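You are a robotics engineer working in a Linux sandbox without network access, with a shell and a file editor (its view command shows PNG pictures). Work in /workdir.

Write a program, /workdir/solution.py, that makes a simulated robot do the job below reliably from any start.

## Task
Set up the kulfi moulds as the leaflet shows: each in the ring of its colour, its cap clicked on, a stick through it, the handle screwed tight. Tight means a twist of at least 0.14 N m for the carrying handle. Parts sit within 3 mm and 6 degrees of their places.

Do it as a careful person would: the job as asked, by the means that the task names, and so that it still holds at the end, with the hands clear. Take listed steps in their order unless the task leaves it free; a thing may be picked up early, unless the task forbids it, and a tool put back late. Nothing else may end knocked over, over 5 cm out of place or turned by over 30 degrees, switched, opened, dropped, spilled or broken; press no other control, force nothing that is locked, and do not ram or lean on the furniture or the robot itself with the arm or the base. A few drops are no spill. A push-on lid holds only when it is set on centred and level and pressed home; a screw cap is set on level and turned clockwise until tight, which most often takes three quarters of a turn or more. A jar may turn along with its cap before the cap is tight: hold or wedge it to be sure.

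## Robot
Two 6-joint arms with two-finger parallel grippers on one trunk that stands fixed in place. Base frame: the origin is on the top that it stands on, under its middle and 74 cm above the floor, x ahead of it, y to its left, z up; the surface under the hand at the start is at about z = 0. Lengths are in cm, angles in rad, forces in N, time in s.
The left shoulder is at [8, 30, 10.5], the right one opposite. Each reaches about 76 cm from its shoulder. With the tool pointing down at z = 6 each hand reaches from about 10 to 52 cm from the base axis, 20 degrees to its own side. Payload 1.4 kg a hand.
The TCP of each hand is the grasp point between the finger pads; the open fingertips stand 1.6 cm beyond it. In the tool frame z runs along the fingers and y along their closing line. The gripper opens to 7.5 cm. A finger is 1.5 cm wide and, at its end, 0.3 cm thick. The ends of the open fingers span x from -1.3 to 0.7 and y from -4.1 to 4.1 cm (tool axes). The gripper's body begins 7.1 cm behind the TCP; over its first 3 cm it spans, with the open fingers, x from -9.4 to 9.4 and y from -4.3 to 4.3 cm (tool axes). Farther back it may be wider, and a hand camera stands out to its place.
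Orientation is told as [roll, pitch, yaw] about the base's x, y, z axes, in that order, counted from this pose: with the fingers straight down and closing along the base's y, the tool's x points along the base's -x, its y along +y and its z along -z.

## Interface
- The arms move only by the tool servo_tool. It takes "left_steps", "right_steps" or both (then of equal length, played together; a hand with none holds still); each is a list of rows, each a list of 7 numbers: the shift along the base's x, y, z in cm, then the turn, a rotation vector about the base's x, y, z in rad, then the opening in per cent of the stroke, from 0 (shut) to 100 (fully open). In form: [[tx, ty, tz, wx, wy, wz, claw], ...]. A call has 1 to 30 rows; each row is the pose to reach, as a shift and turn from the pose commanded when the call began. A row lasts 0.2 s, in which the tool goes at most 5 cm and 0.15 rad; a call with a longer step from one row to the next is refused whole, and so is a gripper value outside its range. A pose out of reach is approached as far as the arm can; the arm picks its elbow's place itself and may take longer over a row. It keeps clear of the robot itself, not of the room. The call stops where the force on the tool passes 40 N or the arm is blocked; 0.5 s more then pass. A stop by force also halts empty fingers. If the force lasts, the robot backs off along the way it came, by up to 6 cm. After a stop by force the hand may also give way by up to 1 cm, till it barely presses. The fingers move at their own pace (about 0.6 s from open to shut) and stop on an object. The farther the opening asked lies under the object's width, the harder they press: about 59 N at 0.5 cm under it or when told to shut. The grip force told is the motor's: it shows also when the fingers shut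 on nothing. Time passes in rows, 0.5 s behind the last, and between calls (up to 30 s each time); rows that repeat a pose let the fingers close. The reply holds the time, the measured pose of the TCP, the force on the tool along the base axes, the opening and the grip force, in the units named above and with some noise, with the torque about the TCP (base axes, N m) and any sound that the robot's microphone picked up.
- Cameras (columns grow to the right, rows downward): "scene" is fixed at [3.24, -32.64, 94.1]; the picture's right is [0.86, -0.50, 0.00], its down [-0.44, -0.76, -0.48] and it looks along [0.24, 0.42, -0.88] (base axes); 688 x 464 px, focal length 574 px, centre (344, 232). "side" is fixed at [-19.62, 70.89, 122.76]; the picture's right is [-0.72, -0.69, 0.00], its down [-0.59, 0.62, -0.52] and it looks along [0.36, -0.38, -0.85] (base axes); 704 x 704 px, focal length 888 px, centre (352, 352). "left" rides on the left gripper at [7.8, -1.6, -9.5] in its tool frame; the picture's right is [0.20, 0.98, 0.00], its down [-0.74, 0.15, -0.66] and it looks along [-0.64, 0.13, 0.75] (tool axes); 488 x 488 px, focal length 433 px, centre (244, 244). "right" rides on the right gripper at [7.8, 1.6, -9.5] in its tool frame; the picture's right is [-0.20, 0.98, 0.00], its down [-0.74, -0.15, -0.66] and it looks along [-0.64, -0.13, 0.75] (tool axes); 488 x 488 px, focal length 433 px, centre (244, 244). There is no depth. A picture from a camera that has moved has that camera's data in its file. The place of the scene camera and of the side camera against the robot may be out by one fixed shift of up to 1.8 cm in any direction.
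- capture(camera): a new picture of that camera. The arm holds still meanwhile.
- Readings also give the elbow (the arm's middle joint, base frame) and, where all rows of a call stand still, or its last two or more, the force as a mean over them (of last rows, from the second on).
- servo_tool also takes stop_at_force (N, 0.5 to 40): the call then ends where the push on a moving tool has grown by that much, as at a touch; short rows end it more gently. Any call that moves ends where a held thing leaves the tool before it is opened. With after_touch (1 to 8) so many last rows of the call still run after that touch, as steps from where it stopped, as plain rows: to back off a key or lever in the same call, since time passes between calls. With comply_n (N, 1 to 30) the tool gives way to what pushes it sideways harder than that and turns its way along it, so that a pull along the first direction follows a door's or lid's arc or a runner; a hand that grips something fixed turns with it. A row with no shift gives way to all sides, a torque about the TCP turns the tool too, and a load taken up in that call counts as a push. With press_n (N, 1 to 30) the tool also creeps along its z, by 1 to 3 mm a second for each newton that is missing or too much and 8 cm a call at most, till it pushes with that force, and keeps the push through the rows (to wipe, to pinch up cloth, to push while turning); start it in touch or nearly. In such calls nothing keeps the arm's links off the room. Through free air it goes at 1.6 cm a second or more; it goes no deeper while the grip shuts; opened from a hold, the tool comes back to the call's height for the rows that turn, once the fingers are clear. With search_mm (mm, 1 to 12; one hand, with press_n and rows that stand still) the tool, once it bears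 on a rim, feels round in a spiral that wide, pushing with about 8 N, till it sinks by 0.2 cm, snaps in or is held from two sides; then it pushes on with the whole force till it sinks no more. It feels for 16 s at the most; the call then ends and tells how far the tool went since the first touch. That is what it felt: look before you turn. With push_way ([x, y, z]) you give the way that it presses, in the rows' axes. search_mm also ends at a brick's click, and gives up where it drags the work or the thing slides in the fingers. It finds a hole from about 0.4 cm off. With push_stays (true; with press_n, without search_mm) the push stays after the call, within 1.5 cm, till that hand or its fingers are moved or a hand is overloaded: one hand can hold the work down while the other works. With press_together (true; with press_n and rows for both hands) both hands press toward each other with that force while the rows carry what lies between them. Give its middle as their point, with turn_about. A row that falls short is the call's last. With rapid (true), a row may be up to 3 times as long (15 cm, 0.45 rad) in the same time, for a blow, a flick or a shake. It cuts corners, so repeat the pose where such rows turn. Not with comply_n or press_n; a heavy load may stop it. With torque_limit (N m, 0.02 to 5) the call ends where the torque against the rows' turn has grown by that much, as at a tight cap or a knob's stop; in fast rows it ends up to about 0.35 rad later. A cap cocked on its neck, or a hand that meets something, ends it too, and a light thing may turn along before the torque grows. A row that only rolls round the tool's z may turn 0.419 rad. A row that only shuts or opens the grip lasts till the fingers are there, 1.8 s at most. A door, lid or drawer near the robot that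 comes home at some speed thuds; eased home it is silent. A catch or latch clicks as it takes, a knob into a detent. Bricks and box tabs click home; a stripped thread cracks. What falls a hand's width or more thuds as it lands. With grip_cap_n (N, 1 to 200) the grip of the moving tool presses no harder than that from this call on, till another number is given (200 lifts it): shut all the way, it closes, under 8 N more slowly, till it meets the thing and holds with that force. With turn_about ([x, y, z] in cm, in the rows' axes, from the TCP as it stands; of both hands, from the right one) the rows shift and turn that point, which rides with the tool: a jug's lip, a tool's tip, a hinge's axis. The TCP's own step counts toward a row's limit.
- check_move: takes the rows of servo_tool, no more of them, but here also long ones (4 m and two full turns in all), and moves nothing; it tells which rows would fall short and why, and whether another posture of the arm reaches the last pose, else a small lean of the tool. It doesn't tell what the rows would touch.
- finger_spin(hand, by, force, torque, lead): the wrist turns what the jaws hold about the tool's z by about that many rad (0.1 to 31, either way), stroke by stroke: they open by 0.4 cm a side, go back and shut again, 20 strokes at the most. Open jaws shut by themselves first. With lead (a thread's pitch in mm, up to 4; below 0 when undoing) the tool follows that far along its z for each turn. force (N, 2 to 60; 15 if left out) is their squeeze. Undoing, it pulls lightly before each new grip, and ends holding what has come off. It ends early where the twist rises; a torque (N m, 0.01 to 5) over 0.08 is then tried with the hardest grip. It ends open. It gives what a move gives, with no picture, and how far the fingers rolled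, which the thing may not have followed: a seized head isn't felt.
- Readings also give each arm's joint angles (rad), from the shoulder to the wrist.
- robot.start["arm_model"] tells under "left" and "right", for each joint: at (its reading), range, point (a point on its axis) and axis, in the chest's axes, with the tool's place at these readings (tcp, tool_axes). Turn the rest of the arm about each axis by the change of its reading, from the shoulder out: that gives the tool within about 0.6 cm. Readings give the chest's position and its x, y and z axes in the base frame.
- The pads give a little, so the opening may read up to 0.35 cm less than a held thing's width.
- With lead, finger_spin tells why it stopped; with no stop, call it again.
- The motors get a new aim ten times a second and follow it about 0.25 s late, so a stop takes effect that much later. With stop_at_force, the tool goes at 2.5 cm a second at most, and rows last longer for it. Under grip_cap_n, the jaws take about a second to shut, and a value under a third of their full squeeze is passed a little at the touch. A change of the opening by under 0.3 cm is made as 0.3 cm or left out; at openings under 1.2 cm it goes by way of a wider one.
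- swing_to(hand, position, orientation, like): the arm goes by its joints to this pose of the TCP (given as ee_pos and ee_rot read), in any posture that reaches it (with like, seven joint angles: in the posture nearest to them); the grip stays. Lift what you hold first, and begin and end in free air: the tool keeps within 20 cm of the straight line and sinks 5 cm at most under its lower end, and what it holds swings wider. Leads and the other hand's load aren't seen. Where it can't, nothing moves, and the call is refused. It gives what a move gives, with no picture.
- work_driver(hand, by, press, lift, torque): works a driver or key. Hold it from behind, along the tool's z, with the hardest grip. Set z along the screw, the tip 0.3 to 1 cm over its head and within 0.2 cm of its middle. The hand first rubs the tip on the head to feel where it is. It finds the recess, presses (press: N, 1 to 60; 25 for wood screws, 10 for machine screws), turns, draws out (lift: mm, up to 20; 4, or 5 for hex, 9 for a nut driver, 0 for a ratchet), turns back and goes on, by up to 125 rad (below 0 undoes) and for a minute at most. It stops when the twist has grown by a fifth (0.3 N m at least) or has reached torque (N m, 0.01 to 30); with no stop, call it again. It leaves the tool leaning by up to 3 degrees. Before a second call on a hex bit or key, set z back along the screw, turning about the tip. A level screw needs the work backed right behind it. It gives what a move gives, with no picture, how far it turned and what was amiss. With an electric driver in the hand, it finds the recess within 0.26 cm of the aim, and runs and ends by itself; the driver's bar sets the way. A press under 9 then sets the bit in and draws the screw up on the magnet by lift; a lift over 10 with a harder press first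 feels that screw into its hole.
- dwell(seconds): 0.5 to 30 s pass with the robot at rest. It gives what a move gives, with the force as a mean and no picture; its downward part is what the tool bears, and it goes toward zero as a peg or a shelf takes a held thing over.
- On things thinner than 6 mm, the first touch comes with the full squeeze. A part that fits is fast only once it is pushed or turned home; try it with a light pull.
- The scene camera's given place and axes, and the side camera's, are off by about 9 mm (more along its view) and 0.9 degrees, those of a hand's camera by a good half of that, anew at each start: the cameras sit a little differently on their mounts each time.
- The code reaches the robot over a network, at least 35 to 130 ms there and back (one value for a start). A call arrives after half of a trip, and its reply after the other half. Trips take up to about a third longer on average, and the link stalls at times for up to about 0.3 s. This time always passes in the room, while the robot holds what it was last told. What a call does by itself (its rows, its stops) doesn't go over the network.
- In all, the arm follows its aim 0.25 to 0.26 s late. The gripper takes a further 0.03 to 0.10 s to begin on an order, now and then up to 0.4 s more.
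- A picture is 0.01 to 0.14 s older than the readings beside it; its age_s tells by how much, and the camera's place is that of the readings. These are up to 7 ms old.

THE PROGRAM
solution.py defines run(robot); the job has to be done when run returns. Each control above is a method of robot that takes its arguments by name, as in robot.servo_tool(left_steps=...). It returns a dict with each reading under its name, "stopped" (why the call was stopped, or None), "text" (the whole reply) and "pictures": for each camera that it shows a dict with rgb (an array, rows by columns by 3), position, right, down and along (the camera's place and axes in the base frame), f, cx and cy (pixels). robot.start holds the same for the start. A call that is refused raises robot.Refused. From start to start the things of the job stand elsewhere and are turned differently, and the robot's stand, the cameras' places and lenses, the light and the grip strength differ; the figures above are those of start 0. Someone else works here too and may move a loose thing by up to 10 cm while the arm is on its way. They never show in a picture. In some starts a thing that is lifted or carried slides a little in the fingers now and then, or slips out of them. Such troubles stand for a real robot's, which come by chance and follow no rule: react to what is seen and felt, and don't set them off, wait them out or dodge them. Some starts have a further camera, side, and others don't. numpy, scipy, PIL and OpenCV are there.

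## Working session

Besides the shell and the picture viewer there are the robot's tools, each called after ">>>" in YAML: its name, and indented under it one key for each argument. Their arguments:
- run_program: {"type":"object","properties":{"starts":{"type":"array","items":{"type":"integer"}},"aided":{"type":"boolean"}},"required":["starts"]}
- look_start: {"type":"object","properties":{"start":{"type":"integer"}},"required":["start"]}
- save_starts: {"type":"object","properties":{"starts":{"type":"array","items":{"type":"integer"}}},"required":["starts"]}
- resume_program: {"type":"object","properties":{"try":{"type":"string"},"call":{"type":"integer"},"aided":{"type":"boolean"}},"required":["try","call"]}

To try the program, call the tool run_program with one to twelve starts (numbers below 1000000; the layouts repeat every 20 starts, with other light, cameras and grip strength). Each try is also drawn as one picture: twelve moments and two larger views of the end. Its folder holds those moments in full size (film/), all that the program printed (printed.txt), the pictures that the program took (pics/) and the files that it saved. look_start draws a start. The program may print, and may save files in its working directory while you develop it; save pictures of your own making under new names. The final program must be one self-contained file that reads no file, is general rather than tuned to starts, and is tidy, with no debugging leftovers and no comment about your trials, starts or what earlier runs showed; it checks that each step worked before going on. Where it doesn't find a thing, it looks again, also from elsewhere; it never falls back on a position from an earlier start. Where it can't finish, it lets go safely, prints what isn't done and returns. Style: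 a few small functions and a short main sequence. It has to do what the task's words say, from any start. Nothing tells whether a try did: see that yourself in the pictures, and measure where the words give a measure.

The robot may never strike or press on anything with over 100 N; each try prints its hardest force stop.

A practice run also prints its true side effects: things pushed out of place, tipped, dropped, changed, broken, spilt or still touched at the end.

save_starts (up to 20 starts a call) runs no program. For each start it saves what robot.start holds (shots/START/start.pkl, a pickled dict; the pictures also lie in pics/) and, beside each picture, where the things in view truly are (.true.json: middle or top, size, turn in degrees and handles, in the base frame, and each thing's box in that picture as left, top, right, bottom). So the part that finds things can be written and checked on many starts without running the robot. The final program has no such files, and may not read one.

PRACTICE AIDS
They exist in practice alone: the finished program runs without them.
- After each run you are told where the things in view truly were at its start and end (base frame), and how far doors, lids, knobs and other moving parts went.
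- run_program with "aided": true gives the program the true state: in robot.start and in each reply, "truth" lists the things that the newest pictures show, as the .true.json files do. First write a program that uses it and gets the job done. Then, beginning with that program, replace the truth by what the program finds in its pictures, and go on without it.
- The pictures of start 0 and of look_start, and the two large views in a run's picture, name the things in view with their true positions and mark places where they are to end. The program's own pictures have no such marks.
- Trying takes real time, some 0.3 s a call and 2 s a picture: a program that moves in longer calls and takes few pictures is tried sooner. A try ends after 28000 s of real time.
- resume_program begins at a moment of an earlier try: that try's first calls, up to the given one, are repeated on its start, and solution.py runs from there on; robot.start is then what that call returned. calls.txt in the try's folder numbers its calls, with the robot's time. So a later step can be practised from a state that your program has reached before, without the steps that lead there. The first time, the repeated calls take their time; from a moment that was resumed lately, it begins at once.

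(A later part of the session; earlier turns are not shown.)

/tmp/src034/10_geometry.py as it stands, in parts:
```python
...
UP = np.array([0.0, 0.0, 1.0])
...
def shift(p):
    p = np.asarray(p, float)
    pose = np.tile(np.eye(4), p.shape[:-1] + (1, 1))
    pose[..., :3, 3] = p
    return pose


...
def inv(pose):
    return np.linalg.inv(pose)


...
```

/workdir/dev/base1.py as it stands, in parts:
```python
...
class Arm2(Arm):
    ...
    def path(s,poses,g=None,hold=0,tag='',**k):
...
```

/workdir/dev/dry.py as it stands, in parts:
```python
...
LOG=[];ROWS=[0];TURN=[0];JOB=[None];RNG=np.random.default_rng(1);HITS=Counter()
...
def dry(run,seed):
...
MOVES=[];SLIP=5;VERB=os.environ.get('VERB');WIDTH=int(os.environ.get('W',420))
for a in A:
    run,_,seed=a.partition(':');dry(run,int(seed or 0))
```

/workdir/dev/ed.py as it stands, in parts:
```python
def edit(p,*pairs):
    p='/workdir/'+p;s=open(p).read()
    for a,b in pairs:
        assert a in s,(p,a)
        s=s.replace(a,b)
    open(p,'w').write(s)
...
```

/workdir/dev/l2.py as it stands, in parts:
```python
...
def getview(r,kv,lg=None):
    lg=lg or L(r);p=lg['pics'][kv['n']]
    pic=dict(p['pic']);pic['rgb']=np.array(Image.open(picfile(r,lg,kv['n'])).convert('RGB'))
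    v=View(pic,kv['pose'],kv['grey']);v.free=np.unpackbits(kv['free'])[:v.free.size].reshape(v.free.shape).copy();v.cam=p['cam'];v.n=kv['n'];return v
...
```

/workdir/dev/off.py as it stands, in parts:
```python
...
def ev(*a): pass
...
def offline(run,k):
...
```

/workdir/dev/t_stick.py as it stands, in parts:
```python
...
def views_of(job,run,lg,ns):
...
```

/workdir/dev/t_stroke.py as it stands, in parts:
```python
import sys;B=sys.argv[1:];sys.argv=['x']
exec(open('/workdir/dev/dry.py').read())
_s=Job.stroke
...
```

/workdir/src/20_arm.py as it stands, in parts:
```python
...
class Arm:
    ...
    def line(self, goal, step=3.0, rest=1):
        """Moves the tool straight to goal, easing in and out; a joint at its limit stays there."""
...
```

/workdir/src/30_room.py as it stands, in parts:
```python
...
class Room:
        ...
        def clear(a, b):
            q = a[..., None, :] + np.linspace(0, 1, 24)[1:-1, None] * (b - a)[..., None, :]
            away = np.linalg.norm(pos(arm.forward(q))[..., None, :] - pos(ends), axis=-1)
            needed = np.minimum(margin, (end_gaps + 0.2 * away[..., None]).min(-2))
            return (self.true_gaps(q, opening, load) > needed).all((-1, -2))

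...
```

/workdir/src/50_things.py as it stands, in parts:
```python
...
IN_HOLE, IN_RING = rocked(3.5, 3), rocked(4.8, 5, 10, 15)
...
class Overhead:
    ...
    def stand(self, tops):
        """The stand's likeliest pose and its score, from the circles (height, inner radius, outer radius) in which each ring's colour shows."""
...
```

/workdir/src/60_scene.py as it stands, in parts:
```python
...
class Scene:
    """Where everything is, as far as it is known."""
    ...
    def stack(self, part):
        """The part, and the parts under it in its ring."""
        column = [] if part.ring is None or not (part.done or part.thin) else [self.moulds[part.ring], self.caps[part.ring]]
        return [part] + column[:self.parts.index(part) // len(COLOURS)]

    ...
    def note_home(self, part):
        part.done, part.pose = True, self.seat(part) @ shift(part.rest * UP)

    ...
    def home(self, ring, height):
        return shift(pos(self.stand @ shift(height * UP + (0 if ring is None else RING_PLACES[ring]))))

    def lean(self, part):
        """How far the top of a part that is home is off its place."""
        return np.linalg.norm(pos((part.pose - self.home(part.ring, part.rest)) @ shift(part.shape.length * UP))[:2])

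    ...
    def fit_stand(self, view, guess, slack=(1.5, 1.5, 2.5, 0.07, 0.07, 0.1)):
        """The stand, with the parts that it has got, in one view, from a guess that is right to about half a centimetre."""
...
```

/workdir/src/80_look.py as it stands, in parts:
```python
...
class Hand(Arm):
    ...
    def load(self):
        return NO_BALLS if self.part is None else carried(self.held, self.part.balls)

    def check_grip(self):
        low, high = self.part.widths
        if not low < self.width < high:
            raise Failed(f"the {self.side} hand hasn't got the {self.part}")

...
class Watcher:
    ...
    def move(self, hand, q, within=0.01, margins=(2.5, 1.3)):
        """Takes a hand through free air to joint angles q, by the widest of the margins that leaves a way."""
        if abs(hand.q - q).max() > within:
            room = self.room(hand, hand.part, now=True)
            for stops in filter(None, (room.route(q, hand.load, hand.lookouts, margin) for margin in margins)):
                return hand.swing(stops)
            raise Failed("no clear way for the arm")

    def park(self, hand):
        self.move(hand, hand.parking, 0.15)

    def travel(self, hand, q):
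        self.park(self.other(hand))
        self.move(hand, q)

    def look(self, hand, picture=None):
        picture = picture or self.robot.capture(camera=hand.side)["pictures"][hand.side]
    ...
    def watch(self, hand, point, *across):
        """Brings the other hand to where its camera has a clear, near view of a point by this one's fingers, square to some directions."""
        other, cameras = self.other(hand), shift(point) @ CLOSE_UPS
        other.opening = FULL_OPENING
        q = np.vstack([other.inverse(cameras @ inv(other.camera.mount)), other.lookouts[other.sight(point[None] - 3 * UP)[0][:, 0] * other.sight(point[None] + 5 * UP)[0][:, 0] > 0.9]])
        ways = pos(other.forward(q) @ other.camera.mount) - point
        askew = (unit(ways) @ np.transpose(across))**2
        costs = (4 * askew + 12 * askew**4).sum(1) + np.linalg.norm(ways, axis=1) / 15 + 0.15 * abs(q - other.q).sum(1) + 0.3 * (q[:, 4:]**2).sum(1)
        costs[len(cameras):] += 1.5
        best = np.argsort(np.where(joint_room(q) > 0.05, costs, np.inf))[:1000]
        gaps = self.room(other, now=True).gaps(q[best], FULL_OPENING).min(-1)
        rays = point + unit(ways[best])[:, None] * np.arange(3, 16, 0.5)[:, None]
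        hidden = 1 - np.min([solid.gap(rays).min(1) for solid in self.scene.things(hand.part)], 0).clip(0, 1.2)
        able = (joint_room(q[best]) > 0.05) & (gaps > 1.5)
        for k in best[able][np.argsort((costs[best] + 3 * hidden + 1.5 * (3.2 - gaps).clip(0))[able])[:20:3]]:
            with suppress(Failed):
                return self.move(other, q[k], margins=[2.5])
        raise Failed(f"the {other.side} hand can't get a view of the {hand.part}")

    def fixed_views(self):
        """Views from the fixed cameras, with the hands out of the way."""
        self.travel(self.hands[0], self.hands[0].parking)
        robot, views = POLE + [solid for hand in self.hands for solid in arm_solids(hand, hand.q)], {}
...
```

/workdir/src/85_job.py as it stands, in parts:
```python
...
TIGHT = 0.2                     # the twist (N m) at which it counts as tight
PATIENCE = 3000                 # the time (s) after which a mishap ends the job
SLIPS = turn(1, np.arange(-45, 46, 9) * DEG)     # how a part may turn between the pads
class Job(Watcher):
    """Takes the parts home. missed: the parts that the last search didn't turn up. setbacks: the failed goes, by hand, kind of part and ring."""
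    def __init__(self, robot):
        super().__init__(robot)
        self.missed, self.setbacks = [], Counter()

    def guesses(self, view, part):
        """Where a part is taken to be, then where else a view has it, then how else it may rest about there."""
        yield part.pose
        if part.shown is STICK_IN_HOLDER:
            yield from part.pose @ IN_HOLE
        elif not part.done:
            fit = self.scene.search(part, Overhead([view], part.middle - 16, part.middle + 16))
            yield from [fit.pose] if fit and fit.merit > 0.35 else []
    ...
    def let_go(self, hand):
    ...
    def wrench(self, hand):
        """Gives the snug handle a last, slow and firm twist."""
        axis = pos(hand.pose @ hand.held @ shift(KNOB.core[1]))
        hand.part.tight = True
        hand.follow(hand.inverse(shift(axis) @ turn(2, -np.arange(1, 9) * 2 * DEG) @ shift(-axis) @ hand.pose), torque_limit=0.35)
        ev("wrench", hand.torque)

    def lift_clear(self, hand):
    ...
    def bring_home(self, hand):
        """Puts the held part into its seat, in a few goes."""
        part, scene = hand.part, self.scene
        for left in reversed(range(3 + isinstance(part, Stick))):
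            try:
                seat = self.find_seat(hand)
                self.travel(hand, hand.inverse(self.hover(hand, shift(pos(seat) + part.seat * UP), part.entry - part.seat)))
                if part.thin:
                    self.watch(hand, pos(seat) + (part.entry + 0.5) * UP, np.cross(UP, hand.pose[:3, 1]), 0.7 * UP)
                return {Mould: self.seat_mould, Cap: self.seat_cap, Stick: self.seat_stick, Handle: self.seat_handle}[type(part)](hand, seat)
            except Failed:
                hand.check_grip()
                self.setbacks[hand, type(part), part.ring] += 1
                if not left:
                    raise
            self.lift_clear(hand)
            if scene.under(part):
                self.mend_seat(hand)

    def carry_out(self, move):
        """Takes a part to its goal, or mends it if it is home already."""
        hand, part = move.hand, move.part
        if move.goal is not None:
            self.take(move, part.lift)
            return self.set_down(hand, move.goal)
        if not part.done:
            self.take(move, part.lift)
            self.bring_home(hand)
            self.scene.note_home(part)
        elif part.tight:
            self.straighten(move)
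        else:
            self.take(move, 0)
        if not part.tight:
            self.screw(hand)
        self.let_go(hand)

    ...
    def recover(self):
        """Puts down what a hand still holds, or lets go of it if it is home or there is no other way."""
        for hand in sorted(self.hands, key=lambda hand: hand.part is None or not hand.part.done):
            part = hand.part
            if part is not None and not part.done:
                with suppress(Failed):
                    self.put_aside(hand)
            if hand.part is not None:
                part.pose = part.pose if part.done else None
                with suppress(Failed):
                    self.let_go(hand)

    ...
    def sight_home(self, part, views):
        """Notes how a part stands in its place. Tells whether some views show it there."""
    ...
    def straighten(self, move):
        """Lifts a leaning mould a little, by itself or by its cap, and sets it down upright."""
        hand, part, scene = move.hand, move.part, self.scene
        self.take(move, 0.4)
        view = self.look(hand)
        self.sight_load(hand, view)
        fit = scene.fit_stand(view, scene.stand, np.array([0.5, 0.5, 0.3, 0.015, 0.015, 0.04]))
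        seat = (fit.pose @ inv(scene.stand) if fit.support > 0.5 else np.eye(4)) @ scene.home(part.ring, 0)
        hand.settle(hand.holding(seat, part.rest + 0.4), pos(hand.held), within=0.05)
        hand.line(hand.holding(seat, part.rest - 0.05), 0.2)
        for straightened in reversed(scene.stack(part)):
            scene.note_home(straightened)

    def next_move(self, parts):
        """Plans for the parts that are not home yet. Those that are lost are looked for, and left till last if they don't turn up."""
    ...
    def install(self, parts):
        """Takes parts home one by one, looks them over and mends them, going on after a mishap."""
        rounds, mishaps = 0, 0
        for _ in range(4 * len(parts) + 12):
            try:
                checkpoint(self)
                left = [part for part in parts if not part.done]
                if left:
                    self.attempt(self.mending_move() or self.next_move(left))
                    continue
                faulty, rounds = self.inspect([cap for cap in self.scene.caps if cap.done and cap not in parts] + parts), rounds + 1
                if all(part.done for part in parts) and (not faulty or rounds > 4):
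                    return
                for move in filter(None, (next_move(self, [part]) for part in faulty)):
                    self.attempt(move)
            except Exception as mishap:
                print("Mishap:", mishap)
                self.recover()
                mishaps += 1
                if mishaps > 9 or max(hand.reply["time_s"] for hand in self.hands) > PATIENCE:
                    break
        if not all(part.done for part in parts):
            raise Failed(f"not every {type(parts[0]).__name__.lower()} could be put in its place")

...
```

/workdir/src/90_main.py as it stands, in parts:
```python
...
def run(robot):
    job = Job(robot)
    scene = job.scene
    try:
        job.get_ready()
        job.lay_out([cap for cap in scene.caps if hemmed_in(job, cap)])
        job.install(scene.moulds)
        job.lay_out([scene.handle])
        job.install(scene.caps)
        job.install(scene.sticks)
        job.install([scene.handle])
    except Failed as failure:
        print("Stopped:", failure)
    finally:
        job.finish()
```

```bash
cd /workdir && export OMP_NUM_THREADS=1 OPENBLAS_NUM_THREADS=1; (timeout 200 python3 dev/dry.py 034_start85 034_start93 034_start98 034_start84 > /tmp/da.txt 2>&1 &) ; cat src/20_arm.py src/30_room.py src/70_plan.py
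```

```text
# ---------------------------------------------------------------- arms

FRICTION = np.array([4, 12, 12, 12, 10, 8]) * 1e-3     # how far each joint stops short of its command
STIFFNESS = np.array([80, 80, 80, 10, 10, 10]) * 100   # N cm / rad
WRIST_LEAD = np.array([0, 0, 0, 0.55, 0.55, 0.55])     # rows by which the slower joints are led
SHOULDER, FULL_OPENING = np.eye(6)[1], 7.5


def eased(n):
    shares = np.arange(1, n + 1) / n
    return shares - np.sin(2 * np.pi * shares) / 9


class Failed(Exception):
    """A step did not work."""


class Arm:
    """One arm. Joint angles are as the motors read them; poses are true ones, by the calibrated base and joint offsets."""

    def __init__(self, robot, side):
        self.robot, self.side = robot, side
        self.nominal = self.base = BASES[side]
        self.offset = np.zeros(6)
        self.opening, self.snapped = FULL_OPENING, False
        self.note(robot.start)
        self.aim = self.q

    def note(self, reply):
        side = self.side
        pose = shift(reply[side + "_ee_pos"])
        pose[:3, :3] = Rotation.from_euler("xyz", reply[side + "_ee_rot"]).as_matrix()
        self.q = inverse(self.nominal, pose @ turn(1, np.pi))
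        self.width = reply[side + "_grip_width"]
        self.force, self.torque = np.array(reply[side + "_force"]), np.array(reply[side + "_wrist_torque"])
        self.snapped |= "snap" in reply.get("text", "")
        self.reply = reply

    def links(self, q):
        return links(self.base, q + self.offset + droop(q))

    def forward(self, q):
        return self.links(q)[-1]

    def inverse(self, pose):
        q = inverse(self.base, pose) - self.offset
        return q - droop(q - droop(q))

    @property
    def pose(self):
        return self.forward(self.q)

    def jacobian(self, point):
        """Shift of a point that rides with the tool, and turn of the tool, for each joint."""
        return difference(self.forward(self.q + 1e-5 * np.eye(6)) @ shift(point), self.pose @ shift(point)).T / 1e-5

    def send(self, commands, **options):
        """Plays commanded joint angles as rows, in as many calls as it takes. Tells whether a torque limit ended them."""
        commands = np.clip(commands, np.minimum(LOWER + 0.015 - [0, 0, 0.1, 0, 0, 0], self.aim), np.maximum(UPPER - 0.015, self.aim))
        poses = [forward(self.nominal, self.aim)]
        for pose in forward(self.nominal, commands):
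            n = int(max(np.linalg.norm(pos(pose) - pos(poses[-1])) / 4.9, np.linalg.norm(rotvec(pose @ inv(poses[-1]))) / 0.147)) + 1
            poses.extend(between(poses[-1], pose, np.arange(1, n + 1) / n))
        for first in range(0, len(poses) - 1, 30):
            part = np.array(poses[first + 1:first + 31])
            rows, lead = np.c_[difference(part, poses[first]), np.full(len(part), 100 * self.opening / FULL_OPENING)].tolist(), self.aim - self.q
            try:
                self.note(self.robot.servo_tool(**{self.side + "_steps": rows}, **options))
            except self.robot.Refused as refusal:
                raise Failed(f"a move was refused: {refusal}")
            stop = self.reply["stopped"]
            if stop or "out of reach" in self.reply["text"]:
                self.aim, twisted = self.q + (0 if stop else lead), "torque grew" in (stop or "")
                if twisted or not stop and np.linalg.norm(pos(forward(self.nominal, self.q) - poses[-1])) < 2.5:
                    return twisted
                raise Failed(f"the {self.side} arm was stopped: {stop or 'out of reach'}")
            self.aim = inverse(self.nominal, part[-1])
        self.aim = commands[-1]
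        return False

    def follow(self, path, rest=1, **options):
        """Moves through joint angles, one set a row, making up for friction and for the slow wrist."""
        path = np.vstack([self.q, np.clip(path, LOWER, UPPER), np.clip(path[-1], LOWER, UPPER)])
        held, slack, commands = self.q, np.clip(self.aim - self.q, -2.5 * FRICTION, 2.5 * FRICTION), []
        for before, now, after in zip(path, path[1:], path[2:]):
            way, moves = np.sign(now - held), abs(now - held) > 1e-3
            slack = np.where(moves, way * np.maximum(way * slack, FRICTION), slack)
            held = np.where(moves, now, held)
            commands.append(held + slack + WRIST_LEAD * (after - before) / 2 * (len(path) > 3))
        commands += [held + slack] * rest
        return self.send(commands, **options)

    def swing(self, stops):
        """Moves through free air from one set of joint angles to the next."""
        path = []
        for a, b in zip([self.q] + stops, stops):
            poses = self.forward(a + np.outer(np.linspace(0, 1, 9), b - a))
            steps = difference(poses[1:], poses[:-1])
            rows = np.maximum(np.linalg.norm(steps[:, :3], axis=1) / 2.9, np.linalg.norm(steps[:, 3:], axis=1) / 0.085).sum()
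            path.extend(a + np.outer(eased(int(max(rows, abs(b - a).max() / 0.12)) + 1), b - a))
        self.follow(np.array(path))
        short = stops[-1] - self.q
        self.aim = self.aim - np.where(abs(short) > 0.03, 1, 0.2) * short

    def line(self, goal, step=3.0, rest=1):
        """Moves the tool straight to goal, easing in and out; a joint at its limit stays there."""
        way = difference(goal, self.pose)
        n = int(max(np.linalg.norm(way[:3]) / step, np.linalg.norm(way[3:]) / 0.09)) + 1
        path = self.inverse(between(self.pose, goal, eased(n)))
        if joint_room(path).min() < -0.25:
            raise Failed("a straight move leaves the arm's reach")
        self.follow(path, rest)

    def arc(self, goal, point, height):
        """The pose from which the shoulder alone lowers a point that rides with the tool by height, ending at goal."""
        return self.forward(self.inverse(goal).clip(LOWER - 0.2) + SHOULDER * height / self.jacobian(point)[2, 1])

    def dip(self, goal, point):
        """Brings a point to the height at which goal has it. The shoulder does it alone, so that no other joint's friction throws it aside."""
        rise = pos((goal - self.pose) @ shift(point))[2]
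        if abs(rise) > 0.12:
            self.follow(self.q + np.outer(eased(int(abs(rise) / 0.25) + 1), SHOULDER * rise / self.jacobian(point)[2, 1]))

    def trim(self, goal, point, within):
        """Brings a point the last millimetres sideways to where goal has it, with the wrist alone."""
        weights = np.array([1, 1, 0.1, 2, 2, 2])
        for _ in range(4):
            miss = difference(goal @ shift(point), self.pose @ shift(point))
            if np.hypot(*miss[:2]) < within:
                return
            change = np.linalg.lstsq(weights[:, None] * self.jacobian(point)[:, 3:], weights * miss, rcond=None)[0]
            self.follow(np.array([self.q + np.r_[0, 0, 0, change]]))

    def settle(self, goal, point=(0, 0, 0), within=0.08, height=0.25):
        """Brings a point that rides with the tool to where goal has it."""
        for _ in range(4):
            miss = difference(goal @ shift(point), self.pose @ shift(point))
            if np.hypot(*miss[:2]) > 0.6 or abs(miss[2]) > 0.8 or np.linalg.norm(miss[3:]) > 2.5 * DEG:
                self.line(goal, 0.6, rest=0)
            elif abs(miss[2]) > height:
                self.dip(goal, point)
        self.trim(goal, point, within)

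    def press(self, force, point=(0, 0, 0), rows=4):
        """Bears down through a point that rides with the tool, by leading the soft joints."""
        bend = self.jacobian(point)[2] * -force / STIFFNESS
        self.send(self.aim + np.outer(np.arange(1, rows + 1) / rows, bend))

    def relax(self):
        """Stops pressing on whatever the tool bears on."""
        self.send([self.q + np.clip(self.aim - self.q, -FRICTION, FRICTION) / 2])

    def grip(self, opening, force=None):
        self.opening = opening
        self.send([self.aim], **({"grip_cap_n": force} if force else {}))


# ---------------------------------------------------------------- keeping clear

# Balls (x, y, z, radius) that cover the robot. A finger's y counts outward from its pad.
FINGER_BALLS = np.array([
    [0.35, 0.15, 1.3, 0.35], [-0.45, 0.15, 1.2, 0.4], [0.2, 0.3, 0.1, 0.45], [-1.2, 0.3, 0.1, 0.5],
    [0.1, 0.45, -1.4, 0.6], [-2.4, 0.45, -1.3, 0.6], [-0.2, 1.0, -3.1, 1.0], [-1.9, 1.0, -3.1, 1.0], [-3.7, 1.0, -3.3, 1.0],
    [-0.8, 2.0, -5.7, 1.8], [-3.3, 2.0, -5.7, 1.8], [-5.8, 2.0, -6.2, 1.7], [-8.2, 2.0, -6.4, 1.6]])
BODY_BALLS = np.array([     # the last three are the camera
    [-1.3, 2.3, -8.6, 2.2], [-1.3, -2.3, -8.6, 2.2], [-7.5, 2.3, -8.6, 2.2], [-7.5, -2.3, -8.6, 2.2], [-1, 0, -9, 1.9], [-4.4, 0, -9.3, 2.2],
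    [-7.7, 0, -8.9, 1.9], [-4.4, 2.4, -8.9, 1.9], [-4.4, -2.4, -8.9, 1.9], [-4.4, 0, -11.5, 3.3], [-4.4, 0, -15.5, 3.3], [1.5, 0.8, -12, 1.3], [5, 1.3, -11.3, 1.3], [8.4, 1.7, -10.3, 2.1]])
LINK_BALLS = [np.array([[0, 0, 0, 4.2], [0, 0, 5, 4.0], [0, 0, 10, 3.5], [0, 0, 15, 3.5], [0, 0, 20.5, 4.2]]),
              np.array([[0, 0, 0, 5.5], [6, 0, 5, 4.5], [12, 0, 6, 3.5], [18, 0, 6, 3.5]]),
              np.array([[0, 0, 0, 4.5]]), np.array([[0, 0, 3, 3.5], [0, 0, 6.5, 3.3]])]
NO_BALLS = np.zeros((0, 4))


def carried(pose, balls):
    points = apply(pose, balls[:, :3])
    return np.concatenate([points, np.broadcast_to(balls[:, 3:], points.shape[:-1] + (1,))], -1).astype(np.float32)


def hand_balls(side, opening):
    finger = FINGER_BALLS + [0, opening / 2, 0, 0]
    return np.vstack([finger, finger * [1, -1, 1, 1], BODY_BALLS * [1, -1 if side == "left" else 1, 1, 1]])


def corner_gap(a, b):
    return np.where((a > 0) & (b > 0), np.sqrt(a * a + b * b), np.maximum(a, b))


class Solid:
    """A box about its pose, grown sideways by a radius: a cylinder if it has no width. In planning, it counts as no nearer than least."""

    def __init__(self, pose, half, radius=0.0, least=-99.0):
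        self.pose, self.half, self.radius, self.least = pose, np.float32(half), radius, least
        self.back = inv(pose).astype(np.float32)

    def gap(self, points):
        x, y, z = abs(self.back[:3, :3] @ points.reshape(-1, 3).T + self.back[:3, 3:]) - self.half[:, None]
        return corner_gap(corner_gap(x, y) - self.radius, z).reshape(points.shape[:-1])

    @property
    def corners(self):
        box = np.unique(grid(*np.outer(self.half, [-1, 1])), axis=0)
        return apply(self.pose, (box[:, None] + pos(turn(2, np.arange(12) * 30 * DEG) @ shift([self.radius, 0, 0]))).reshape(-1, 3))


def rod(a, b, radius):
    a, b = np.asarray(a, float), np.asarray(b, float)
    return Solid(standing((a + b) / 2, unit(b - a)), (0, 0, np.linalg.norm(b - a) / 2), radius)


POLE = [rod((0, 0, 0), (0, 0, 5), 6), rod((0, 0, 5), (0, 0, 12), 4.5), rod((0, 0, 8), (-12, 0, 45), 4.5)]
MOUNTS = [Solid(base @ shift(-10.5 * UP), (4.6, 11.3, 8)) for base in BASES.values()]


def arm_solids(arm, q):
    """An arm at joint angles q, from its base plate out to its fingers."""
    shoulder, elbow, _, wrist, tool = arm.links(q)
    return [Solid(arm.base @ shift([0, 0, -10.5]), (3.6, 10.3, 0.3)), rod(pos(arm.base) - 10.5 * UP, pos(arm.base) - UP, 4),
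            rod(pos(shoulder @ shift(-4 * UP)), pos(elbow), 4.5), Solid(elbow @ shift([0, 0, 2]), (5.5, 5, 7.5)), Solid(elbow @ shift([15, 0, 6]), (14, 4, 4.5)),
            Solid(wrist @ shift([-2, 0, 3]), (7, 4, 7)), Solid(tool @ shift([-4.3, 0, -12]), (5.5, 5, 5.5)),
            rod(*apply(tool, np.array([[0, 0, -11.5], [10, 0, -10]])), 3.5), Solid(tool @ shift([-4.3, 0, -2.5]), (5.5, 6.5, 4.2))]


def body_gap(balls):
    """How far balls are from the arms' bases, as wide as the controller takes those to be."""
    x, y, z = balls[..., 0] - 6.25, abs(abs(balls[..., 1]) - 30), balls[..., 2]
    plate, column = np.sqrt(x**2 + (y - 7.5).clip(0)**2 + (z - 3.2)**2) - 4.9, np.sqrt(x**2 + y**2 + (z - 10.6).clip(0)**2) - 6.3
    return (np.minimum(plate, column) - balls[..., 3]).min(-1)


class Room:
    """Solids that one arm has to keep clear of."""

    def __init__(self, arm, solids):
        self.arm, self.solids, self.foot = arm, solids, arm_solids(arm, arm.q)[1]

    def gaps(self, q, opening, load=NO_BALLS):
        return np.maximum(self.true_gaps(q, opening, load), [-99, -99] + [solid.least for solid in self.solids])

    def true_gaps(self, q, opening, load):
        """At joint angles q, how far the arm with its load (balls in the tool frame) is from itself, from barred postures and from each solid.

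        Barred are the postures that the controller refuses, and those with the wrist over the base's axis, where it may swing round.
        """
        frames, bare = self.arm.links(q), hand_balls(self.arm.side, opening)
        hand = carried(frames[-1], np.vstack([bare, load]))
        reach = (pos(frames[3] - self.arm.base) * turn(2, q[..., 0])[..., :3, 0]).sum(-1)
        barred = np.minimum(body_gap(carried(forward(self.arm.nominal, q), bare[:-3])), reach - 4)
        arm = np.concatenate([carried(frame, balls) for frame, balls in zip(frames, LINK_BALLS)], -2)
        apart = np.linalg.norm(hand[..., None, :3] - arm[..., None, :8, :3], axis=-1) - hand[..., None, 3] - arm[..., None, :8, 3]
        own = np.minimum(apart.min(-1) - 0.5, self.foot.gap(hand[..., :3]) - hand[..., 3]).min(-1)
        balls = np.concatenate([hand, arm[..., 3:, :]], -2)
        points, radii = np.ascontiguousarray(balls[..., :3]), balls[..., 3]
        return np.stack([own, np.minimum(barred, 3 * barred)] + [(solid.gap(points) - radii).min(-1) for solid in self.solids], -1)

    def route(self, goal, load, stops, margin):
        """The shortest way through joint space that is clear by a margin: straight, or by one or two of the stops. None if there is none."""
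        def length(a, b):
            return np.linalg.norm((a - b) * [1.6, 1.2, 1.2, 1, 0.8, 0.7], axis=-1)

        def clear(a, b):
            q = a[..., None, :] + np.linspace(0, 1, 24)[1:-1, None] * (b - a)[..., None, :]
            away = np.linalg.norm(pos(arm.forward(q))[..., None, :] - pos(ends), axis=-1)
            needed = np.minimum(margin, (end_gaps + 0.2 * away[..., None]).min(-2))
            return (self.true_gaps(q, opening, load) > needed).all((-1, -2))

        arm, start, opening = self.arm, self.arm.q, max(self.arm.width, self.arm.opening)
        ends, end_gaps = arm.forward(np.array([start, goal])), self.true_gaps(np.array([start, goal]), opening, load)
        end_gaps = np.minimum(0.75 * end_gaps, end_gaps) - 0.15
        if clear(start, goal):
            return [goal]
        raised = [shift([*(back * unit(pos(arm.base) - pos(end))[:2]), up]) @ end @ turn(1, -tilt * DEG)
                  for end in ends for up in (3, 7, 12, 17) for tilt in (-20, 0, 15, 30) for back in (-5, 0, 7)]
        stops = np.vstack([arm.inverse(np.array(raised)), stops[np.argsort(length(stops, start) + length(stops, goal))[:60]]])
        stops = stops[joint_room(stops) > 0.04]
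        stops = stops[(self.true_gaps(stops, opening, load) > np.minimum(0.6 * margin, end_gaps.min(0) + 1)).all(-1)]
        first, last = stops[clear(start, stops)], stops[clear(stops, goal)]
        total = length(start, first)[:, None] + length(first[:, None], last) + length(last, goal) + 0.3 * (first[:, None] != last).any(-1)
        i, j = np.unravel_index(np.argsort(total, axis=None)[:400], total.shape)
        for n in range(0, len(i), 20):
            a, b = first[i[n:n + 20]], last[j[n:n + 20]]
            for k in np.flatnonzero(clear(a, b)):
                return [a[k], goal] if (a[k] == b[k]).all() else [a[k], b[k], goal]
        return None


# ---------------------------------------------------------------- planning grips

SPINS = headings(10)
HOVER = 2.5     # how high over its seat a part waits to be lined up


def squared(pose):
    """The pose of a round thing, spun so that its y axis is level if it leans."""
    x, y, z = pose[:3, 2]
    return pose if z > 0.995 else shift(pos(pose)) @ turn(2, np.arctan2(y, x)) @ turn(1, np.arccos(z))


def clamped(held):
    """A part's pose in the tool frame once the pads have centred and squared it."""
    point = pos(inv(held)) * UP
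    return shift(pos(held @ shift(point)) * [1, 0, 1]) @ turn(1, np.arctan2(held[..., 0, 2], held[..., 2, 2])) @ shift(-point)


def rate(room, tools, offsets, opening, leeway):
    """What it costs to work at each tool pose and at its offsets: tight room, joints near their limits, jaws off level.

    Plans are made with as little leeway as will do, and carried out with some more.
    """
    q = room.arm.inverse(shift(offsets) @ tools)
    slant, spare = abs(tools[..., 2, 1]), joint_room(q).min(0)
    able, costs = (spare > 0.06 - 0.1 * leeway) & (slant < 0.42 + 0.2 * leeway), np.full(spare.shape, np.inf)
    if able.any():
        gaps, (_, _, elbow, _, yaw, roll) = room.gaps(q[:, able], opening).min(0), q[0, able].T
        tight = 0.4 * (2 - gaps).clip(0)**2 + 10 * (0.15 - gaps).clip(0)
        costs[able] = (np.where(gaps.min(-1) > 0.15 - leeway, tight.sum(-1), np.inf) + 5 * slant[able]
                       + 30 * (0.25 - spare[able]).clip(0)**2 + 0.6 * yaw**2 + 0.4 * roll**2 + 45 * (1.05 - elbow).clip(0)**2)
    return costs


def tilt(tools):
    return np.arccos(-tools[..., 2, 2].clip(-1, 1)) / DEG


def likeness(tools, tool):
    return 1 - np.tanh(3 * np.linalg.norm(rotvec(tools @ inv(tool)), axis=-1))


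def rate_takes(room, part, grips, leeway):
    """Tool poses, by grip and spin, to take a part, and their costs."""
    tools = squared(part.pose) @ SPINS @ grips[:, None]
    way = part.approach(tools)
    costs = rate(room, tools, np.array([0 * way, way / 2, way, 0 * way + part.lift * UP]), part.opening, leeway)
    costs += sum(3 * likeness(tools, tool)**0.3 for tool in part.failed_tools)
    return tools, costs + (0.04 * abs(tilt(grips) - part.best_tilt) + 6 * abs(grips[:, 2, 1]))[:, None]


def rate_puts(room, part, grips, goal, depth, leeway):
    """Tool poses, by grip and spin, to put a part at goal from by depth higher up, and their costs."""
    tools = squared(goal) @ SPINS @ grips[:, None]
    return tools, rate(room, tools, np.outer([0, 0.5, 1], (depth + HOVER) * UP)[:, None, None], part.widths[1] + 1.3, leeway)


def awkwardness(job, hand, part):
    """What speaks against a hand for taking a part home: its failed goes there, and too little room for the other hand to watch."""
    own, other = (np.linalg.norm(pos(job.scene.home(part.ring, 10) - arm.base)) for arm in (hand, job.other(hand)))
    return 3 * job.setbacks[hand, type(part), part.ring] + part.thin * (max(28 - other, 0) + 0.15 * (min(own, 35) - 27))


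class Move:
    """The cheapest way for one of some hands to take a part to a goal: its home, or a place on the table."""

    def __init__(self, job, hands, part, goal=None, leeway=0, under_way=False):
        self.part, self.goal, self.leeway, self.cost, grips = part, goal, leeway, np.inf, part.grips(goal)
        for hand in hands:
            room = job.room(hand)
            room.solids += job.scene.stacks(part) if goal is None else []
            tools, takes = rate_takes(room, part, grips, leeway)
            takes += (0.7 * (tilt(grips) - part.most_tilt).clip(0)[:, None] if goal is None else 0) - 2 * under_way * likeness(tools, hand.pose)
            able = np.flatnonzero(takes.min(1) < np.inf)
            if len(able):
                _, puts = rate_puts(job.room(hand, part), part, inv(clamped(inv(grips[able]))), *self.ending(job.scene), leeway)
                if part is job.scene.handle and goal is None:
                    puts = np.max([np.roll(puts, k, 1) for k in range(-3, 4)], 0)     # it takes room to turn
                costs = takes[able].min(1) + puts.min(1) + (awkwardness(job, hand, part) if goal is None else 0)
                if costs.min() < self.cost:
                    grip = able[costs.argmin()]
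                    self.cost, self.hand, self.tool = costs.min(), hand, tools[grip, takes[grip].argmin()]

    def ending(self, scene):
        """Where the part is let go, and how deep it goes in to get there."""
        part = self.part
        return (scene.home(part.ring, part.seat), part.entry - part.seat) if self.goal is None else (self.goal, 1.0)


def hemmed_in(job, part):
    """Whether the filled stand would leave no good way to take a part."""
    rooms = [Room(hand, job.room(hand).solids + job.scene.stacks(part)) for hand in job.hands]
    return part.pose is not None and min(rate_takes(room, part, part.grips(None), 0)[1].min() for room in rooms) > 9


def staging_places(job, part, count=10):
    """Free places on the table that suit both the hand nearest to a part and the one nearest to its home."""
    spots, room = job.scene.free_spots(part)
    costs = 0.5 * (9 - room).clip(0) + np.where(room < 4.5, np.inf, 0)
    for end in (part.middle, pos(job.scene.home(part.ring, 0))):
        base = min((pos(hand.base) for hand in job.hands), key=lambda p: np.linalg.norm(p - end))
        costs += (np.linalg.norm(pos(spots) - base, axis=1) - 33)**2 / 60 + np.linalg.norm(pos(spots) - end, axis=1) / 25
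    while count and costs.min() < np.inf:
        spot, count = spots[costs.argmin()], count - 1
        costs[np.linalg.norm(pos(spots) - pos(spot), axis=1) < 5] = np.inf
        yield spot


def placed(part, pose, ring=None):
    """A stand-in for a part that lies elsewhere or is meant for another ring."""
    part = copy.copy(part)
    part.pose, part.ring = pose, part.ring if ring is None else ring
    return part


def options(job, parts, leeway):
    """Moves that take one of the parts home, or else to where it can be taken home from, each with what it costs in all."""
    def plan(part, goal=None):
        return Move(job, job.hands, part, goal, leeway)

    found = [(move.cost - 6, move) for move in map(plan, parts)]
    for part in parts if min(cost for cost, _ in found) > 3 and not parts[0].done else []:
        spots = list(staging_places(job, part))
        moves = [plan(part, spot) for spot in spots if not part.thin]
        found += [(move.cost / 2 + plan(placed(part, move.goal)).cost, move) for move in moves if move.cost < np.inf]
        if (part.lying or part.thin) and min(cost for cost, _ in found) > 15:
            for spot, move in ((spot, plan(part, lying)) for spot in spots[:3] for lying in job.scene.lying_at(spot, part.shape)):
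                if move.cost < np.inf:
                    turned = placed(part, move.goal)
                    found.append((5 + move.cost / 2 + min(plan(turned).cost, np.inf if part.thin else plan(turned, spot).cost), move))
    return found


def next_move(job, parts):
    """The best move for any of the parts, or None."""
    for leeway in (0, 0.3, 0.6, 1.0):
        cost, move = min(options(job, parts, leeway), key=lambda option: option[0])
        if cost < np.inf:
            return move
    return None
```

```bash
cd /workdir && export OMP_NUM_THREADS=1 OPENBLAS_NUM_THREADS=1; cat > dev/t_c.py <<'E'
import sys;A=sys.argv[1:];sys.argv=['x']
exec(open('/workdir/dev/t_stick.py').read())
def state_before(run,call):
    S=pickle.load(open(f'/workdir/runs/{run}/states.pkl','rb'));return max(k for k,s in enumerate(S) if s['call']<=call)
for run in A:
    lg=L(run);groups=[]
    ms=[m for m in lg['marks'] if m['view'] and m.get('kind') and np.allclose(np.array(m['slack'],float).ravel()[:3] if len(np.ravel(m['slack']))>2 else 9,[.8,.8,.3]) and m['shape'] in('CAP','Stick.top','HANDLE')]
    for m in ms:
        n=m['view']['n']
        if groups and n-max(groups[-1][1])<3 and groups[-1][0]==m['shape']: groups[-1][1].setdefault(n,m)
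        else: groups.append((m['shape'],{n:m}))
    for shape,g in groups:
        ns=sorted(g);job=offline(run,state_before(run,lg['pics'][ns[0]]['call']));sc=job.scene
        views=[getview(run,g[n]['view'],lg) for n in ns]
        for v in views: v.free=views_of(job,run,lg,[v.n])[0].free
        m=g[ns[0]]
        fits=[sc.fit_stand(v,sc.stand) for v in views]
        for v,f in zip(views,fits): v.pose=sc.stand@inv(f.pose)@v.pose
        print(run,shape,ns,[(int(job.sight_home(c,views)),float(round(sc.lean(c),2))) for c in sc.caps if c.done],flush=True)
E
timeout 100 python3 dev/t_c.py 034_start82 034_start95 034_start84 034_start88 034_start89; cat /tmp/da.txt
```

```text
034_start82 CAP [105, 106] [(1, 0.08), (1, 0.06), (1, 0.1), (1, 0.26), (1, 0.08), (1, 0.1)]
034_start82 Stick.top [161, 162] [(1, 0.06), (1, 0.2), (1, 0.16), (1, 0.11), (1, 0.08), (1, 0.08)]
034_start82 CAP [161, 162] [(1, 0.06), (1, 0.2), (1, 0.16), (1, 0.11), (1, 0.08), (1, 0.08)]
034_start82 HANDLE [176, 177, 178] [(1, 0.02), (1, 0.21), (1, 0.18), (1, 0.06), (1, 0.08), (1, 0.12)]
034_start82 CAP [176, 177, 178] [(1, 0.02), (1, 0.21), (1, 0.18), (1, 0.06), (1, 0.08), (1, 0.12)]
034_start95 CAP [105, 106, 107, 108, 109] [(1, 0.04), (1, 0.03), (1, 0.09), (1, 0.01), (1, 0.06), (1, 0.11)]
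034_start95 Stick.top [179, 180, 181, 182, 183] [(1, 0.06), (1, 0.03), (1, 0.07), (1, 0.03), (1, 0.05), (1, 0.15)]
034_start95 CAP [179, 180, 181, 182, 183] [(1, 0.06), (1, 0.03), (1, 0.07), (1, 0.03), (1, 0.05), (1, 0.15)]
034_start95 HANDLE [226] [(1, 0.07), (1, 0.07), (1, 0.04), (1, 0.1), (1, 0.1), (1, 0.19)]
034_start95 HANDLE [229, 230, 231, 232] [(1, 0.07), (1, 0.05), (1, 0.09), (1, 0.06), (1, 0.05), (1, 0.15)]
034_start95 HANDLE [266, 267, 268, 269, 270] [(1, 0.07), (1, 0.06), (1, 0.08), (1, 0.05), (1, 0.01), (1, 0.12)]
034_start95 CAP [266, 267, 268, 269, 270] [(1, 0.07), (1, 0.06), (1, 0.08), (1, 0.05), (1, 0.01), (1, 0.12)]
034_start84 CAP [97, 98, 99, 100, 101] [(1, 0.02), (1, 0.03), (1, 0.12), (1, 0.06), (1, 0.03), (1, 0.14)]
034_start85 0 [33. 11.] OK 24 mv 1185 s cpu 55 {} 
034_start93 0 [28. 21.] OK 20 mv 1042 s cpu 40 {} F:no clear way for the arm<carry_out/bring_home/watch>
034_start98 0 [27. 26.] OK 21 mv 1097 s cpu 39 {'body': 2} barred -0.9 line_up/settle/line; barred -0.4 line_up/settle/line
```

```bash
cd /workdir && export OMP_NUM_THREADS=1 OPENBLAS_NUM_THREADS=1; python3 - <<'E'
import sys;sys.path.insert(0,'dev')
from ed import *
edit('src/80_look.py',("""    def park(self, hand):
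        self.move(hand, hand.parking, 0.15)
""","""    def park(self, hand):
        \"\"\"Takes a hand out of the way, lifting it first if it is hemmed in.\"\"\"
        try:
            self.move(hand, hand.parking, 0.15)
        except Failed:
            hand.line(shift(4 * UP) @ hand.pose, 1.0)
            self.move(hand, hand.parking, 0.15)
"""))
edit('src/85_job.py',
("PATIENCE = 3000                 # the time (s) after which a mishap ends the job","PATIENCE = 2950                 # the time (s) after which no new move is begun"),
("""                with suppress(Failed):
                    self.let_go(hand)

    def stand_views""","""                with suppress(Failed):
                    self.let_go(hand)
        for hand in self.hands * 2:
            with suppress(Failed):
                self.park(hand)

    def stand_views"""),
('''"""Puts down what a hand still holds, or lets go of it if it is home or there is no other way."""''','''"""Puts down what a hand still holds, or lets go of it if it is home or there is no other way, and gets the hands clear."""'''),
("""        self.recover()
        for hand in self.hands * 2:
            with suppress(Failed):
                self.park(hand)
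        left =""","""        self.recover()
        left ="""),
("""        for _ in range(4 * len(parts) + 12):
            try:
""","""        for _ in range(4 * len(parts) + 12):
            if mishaps > 9 or self.time > PATIENCE:
                break
            try:
"""),
("""                print("Mishap:", mishap)
                self.recover()
                mishaps += 1
                if mishaps > 9 or max(hand.reply["time_s"] for hand in self.hands) > PATIENCE:
                    break
""","""                self.tell(f"mishap: {mishap}")
                self.recover()
                mishaps += 1
"""),
("""        self.missed, self.setbacks = [], Counter()
""","""        self.missed, self.setbacks = [], Counter()

    @property
    def time(self):
        return max(hand.reply["time_s"] for hand in self.hands)

    def tell(self, news):
        print(f"{self.time:5.0f} s: {news}")
"""),
("""            except Failed:
                hand.check_grip()
                self.setbacks""","""            except Failed as failure:
                self.tell(failure)
                hand.check_grip()
                self.setbacks"""),
("""            self.scene.note_home(part)
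        elif part.tight:""","""            self.scene.note_home(part)
            self.tell(f"the {part} is in its place")
        elif part.tight:"""),
("""        ev("wrench", hand.torque)
""","""        self.tell(f"the handle holds a twist of {-hand.torque[2]:.2f} N m")
"""),
("""        for straightened in reversed(scene.stack(part)):
            scene.note_home(straightened)
""","""        for straightened in reversed(scene.stack(part)):
            scene.note_home(straightened)
        self.tell(f"the {part} is set upright")
"""),
)
E
./mk.sh dev/w2.py dev/w3.py; head -20 dev/off.py
cat > dev/dry2.py <<'E'
import sys
src=open('/workdir/dev/dry.py').read().replace("for a in A:\n","""_lower=Job.lower
def lower(s,h,aim,d):
    if isinstance(h.part,(Stick,Cap)) and RNG.random()<.25: LOG.append('miss '+str(h.part));h.part.missed=1;return
    _lower(s,h,aim,d)
Job.lower=lower
def sh(s,p,v):
    if isinstance(p,Cap) and any(isinstance(h.part,Stick) for h in s.hands) and RNG.random()<.7:
        p.pose=s.scene.home(p.ring,0)@IN_RING[RNG.integers(len(IN_RING))]@shift(p.rest*UP);LOG.append(f'lean {p} {s.scene.lean(p):.1f}')
    return True
Job.sight_home=sh
Job.tell=lambda s,n:LOG.append(str(n)) if 'place' not in str(n) else None
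Scene.fit_stand=lambda s,v,g,*a:types.SimpleNamespace(pose=g,support=.8)
for a in A:
""")
exec(src)
E
(W=1500 timeout 110 python3 dev/dry2.py 034_start85 > /tmp/da.txt 2>&1 &); W=1500 timeout 110 python3 dev/dry2.py 034_start87:0 ; sleep 3; cat /tmp/da.txt
```

```text
exec(open('/workdir/dev/l2.py').read())
def ev(*a): pass
def checkpoint(j): pass
def offline(run,k):
    S=pickle.load(open(f'/workdir/runs/{run}/states.pkl','rb'));st=S[k]
    job=Job.__new__(Job);sc=job.scene=Scene();job.corrections=st['corr'];job.missed=[];job.setbacks=Counter()
    sc.stand,sc.spots=st['stand'],st['spots']
    if 'fixtures' in st: st['leaflet'],st['holder']=st['fixtures'][:2],st['fixtures'][2:]
    for n in('boards','leaflet','holder','clutter'): setattr(sc,n,[Solid(*x) for x in st[n]])
    for p,d in zip(sc.parts,st['parts']): vars(p).update(d)
    job.hands=[]
    for side,d,d0 in zip(('left','right'),st['hands'],S[0]['hands']):
        h=Hand.__new__(Hand);h.side=side;h.nominal=BASES[side];c=h.camera=HandCamera.__new__(HandCamera);c.arm=h;c.mount,c.told,c.grey=d['mount'],d['told'],d['grey']
        h.q,h.width,h.base,h.offset,h.aim,h.opening,h.held,h.lookouts=d['q'],d['width'],d['base'],d['offset'],d['aim'],d['opening'],d['held'],d0['lookouts']
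        h.part=None if d['part'] is None else sc.parts[d['part']];h.parking=PARKINGS[0]*[-1,1,1,1,1,1];job.hands.append(h)
    y=pos(S[0]['stand'])[1]+ELBOW_ROOM;job.wall=Solid(shift([30,y+10,0]),(200,10,200));job.hands[0].parking=PARKINGS[int(y<72)]
    return job
def tiltof(P): return np.round(np.arccos(np.clip(abs(P[...,2,2]),0,1))/DEG)
034_start87 0 [30. 16.] OK 23 mv 1291 s cpu 53 {} miss orange cap; miss white cap; miss orange stick; F:the orange stick doesn't go in<carry_out/bring_home/seat_stick>; the orange stick doesn't go in; lean orange cap 1.5; the orange cap is set upright; miss yellow stick; F:the yellow stick doesn't go in<carry_out/bring_home/seat_stick>; the yellow stick doesn't go in; lean yellow cap 1.5; the yellow cap is set upright; the handle holds a twist of 0.30 N m
034_start84 0 [38. 20.] OK 22 mv 1089 s cpu 43 {} 
```

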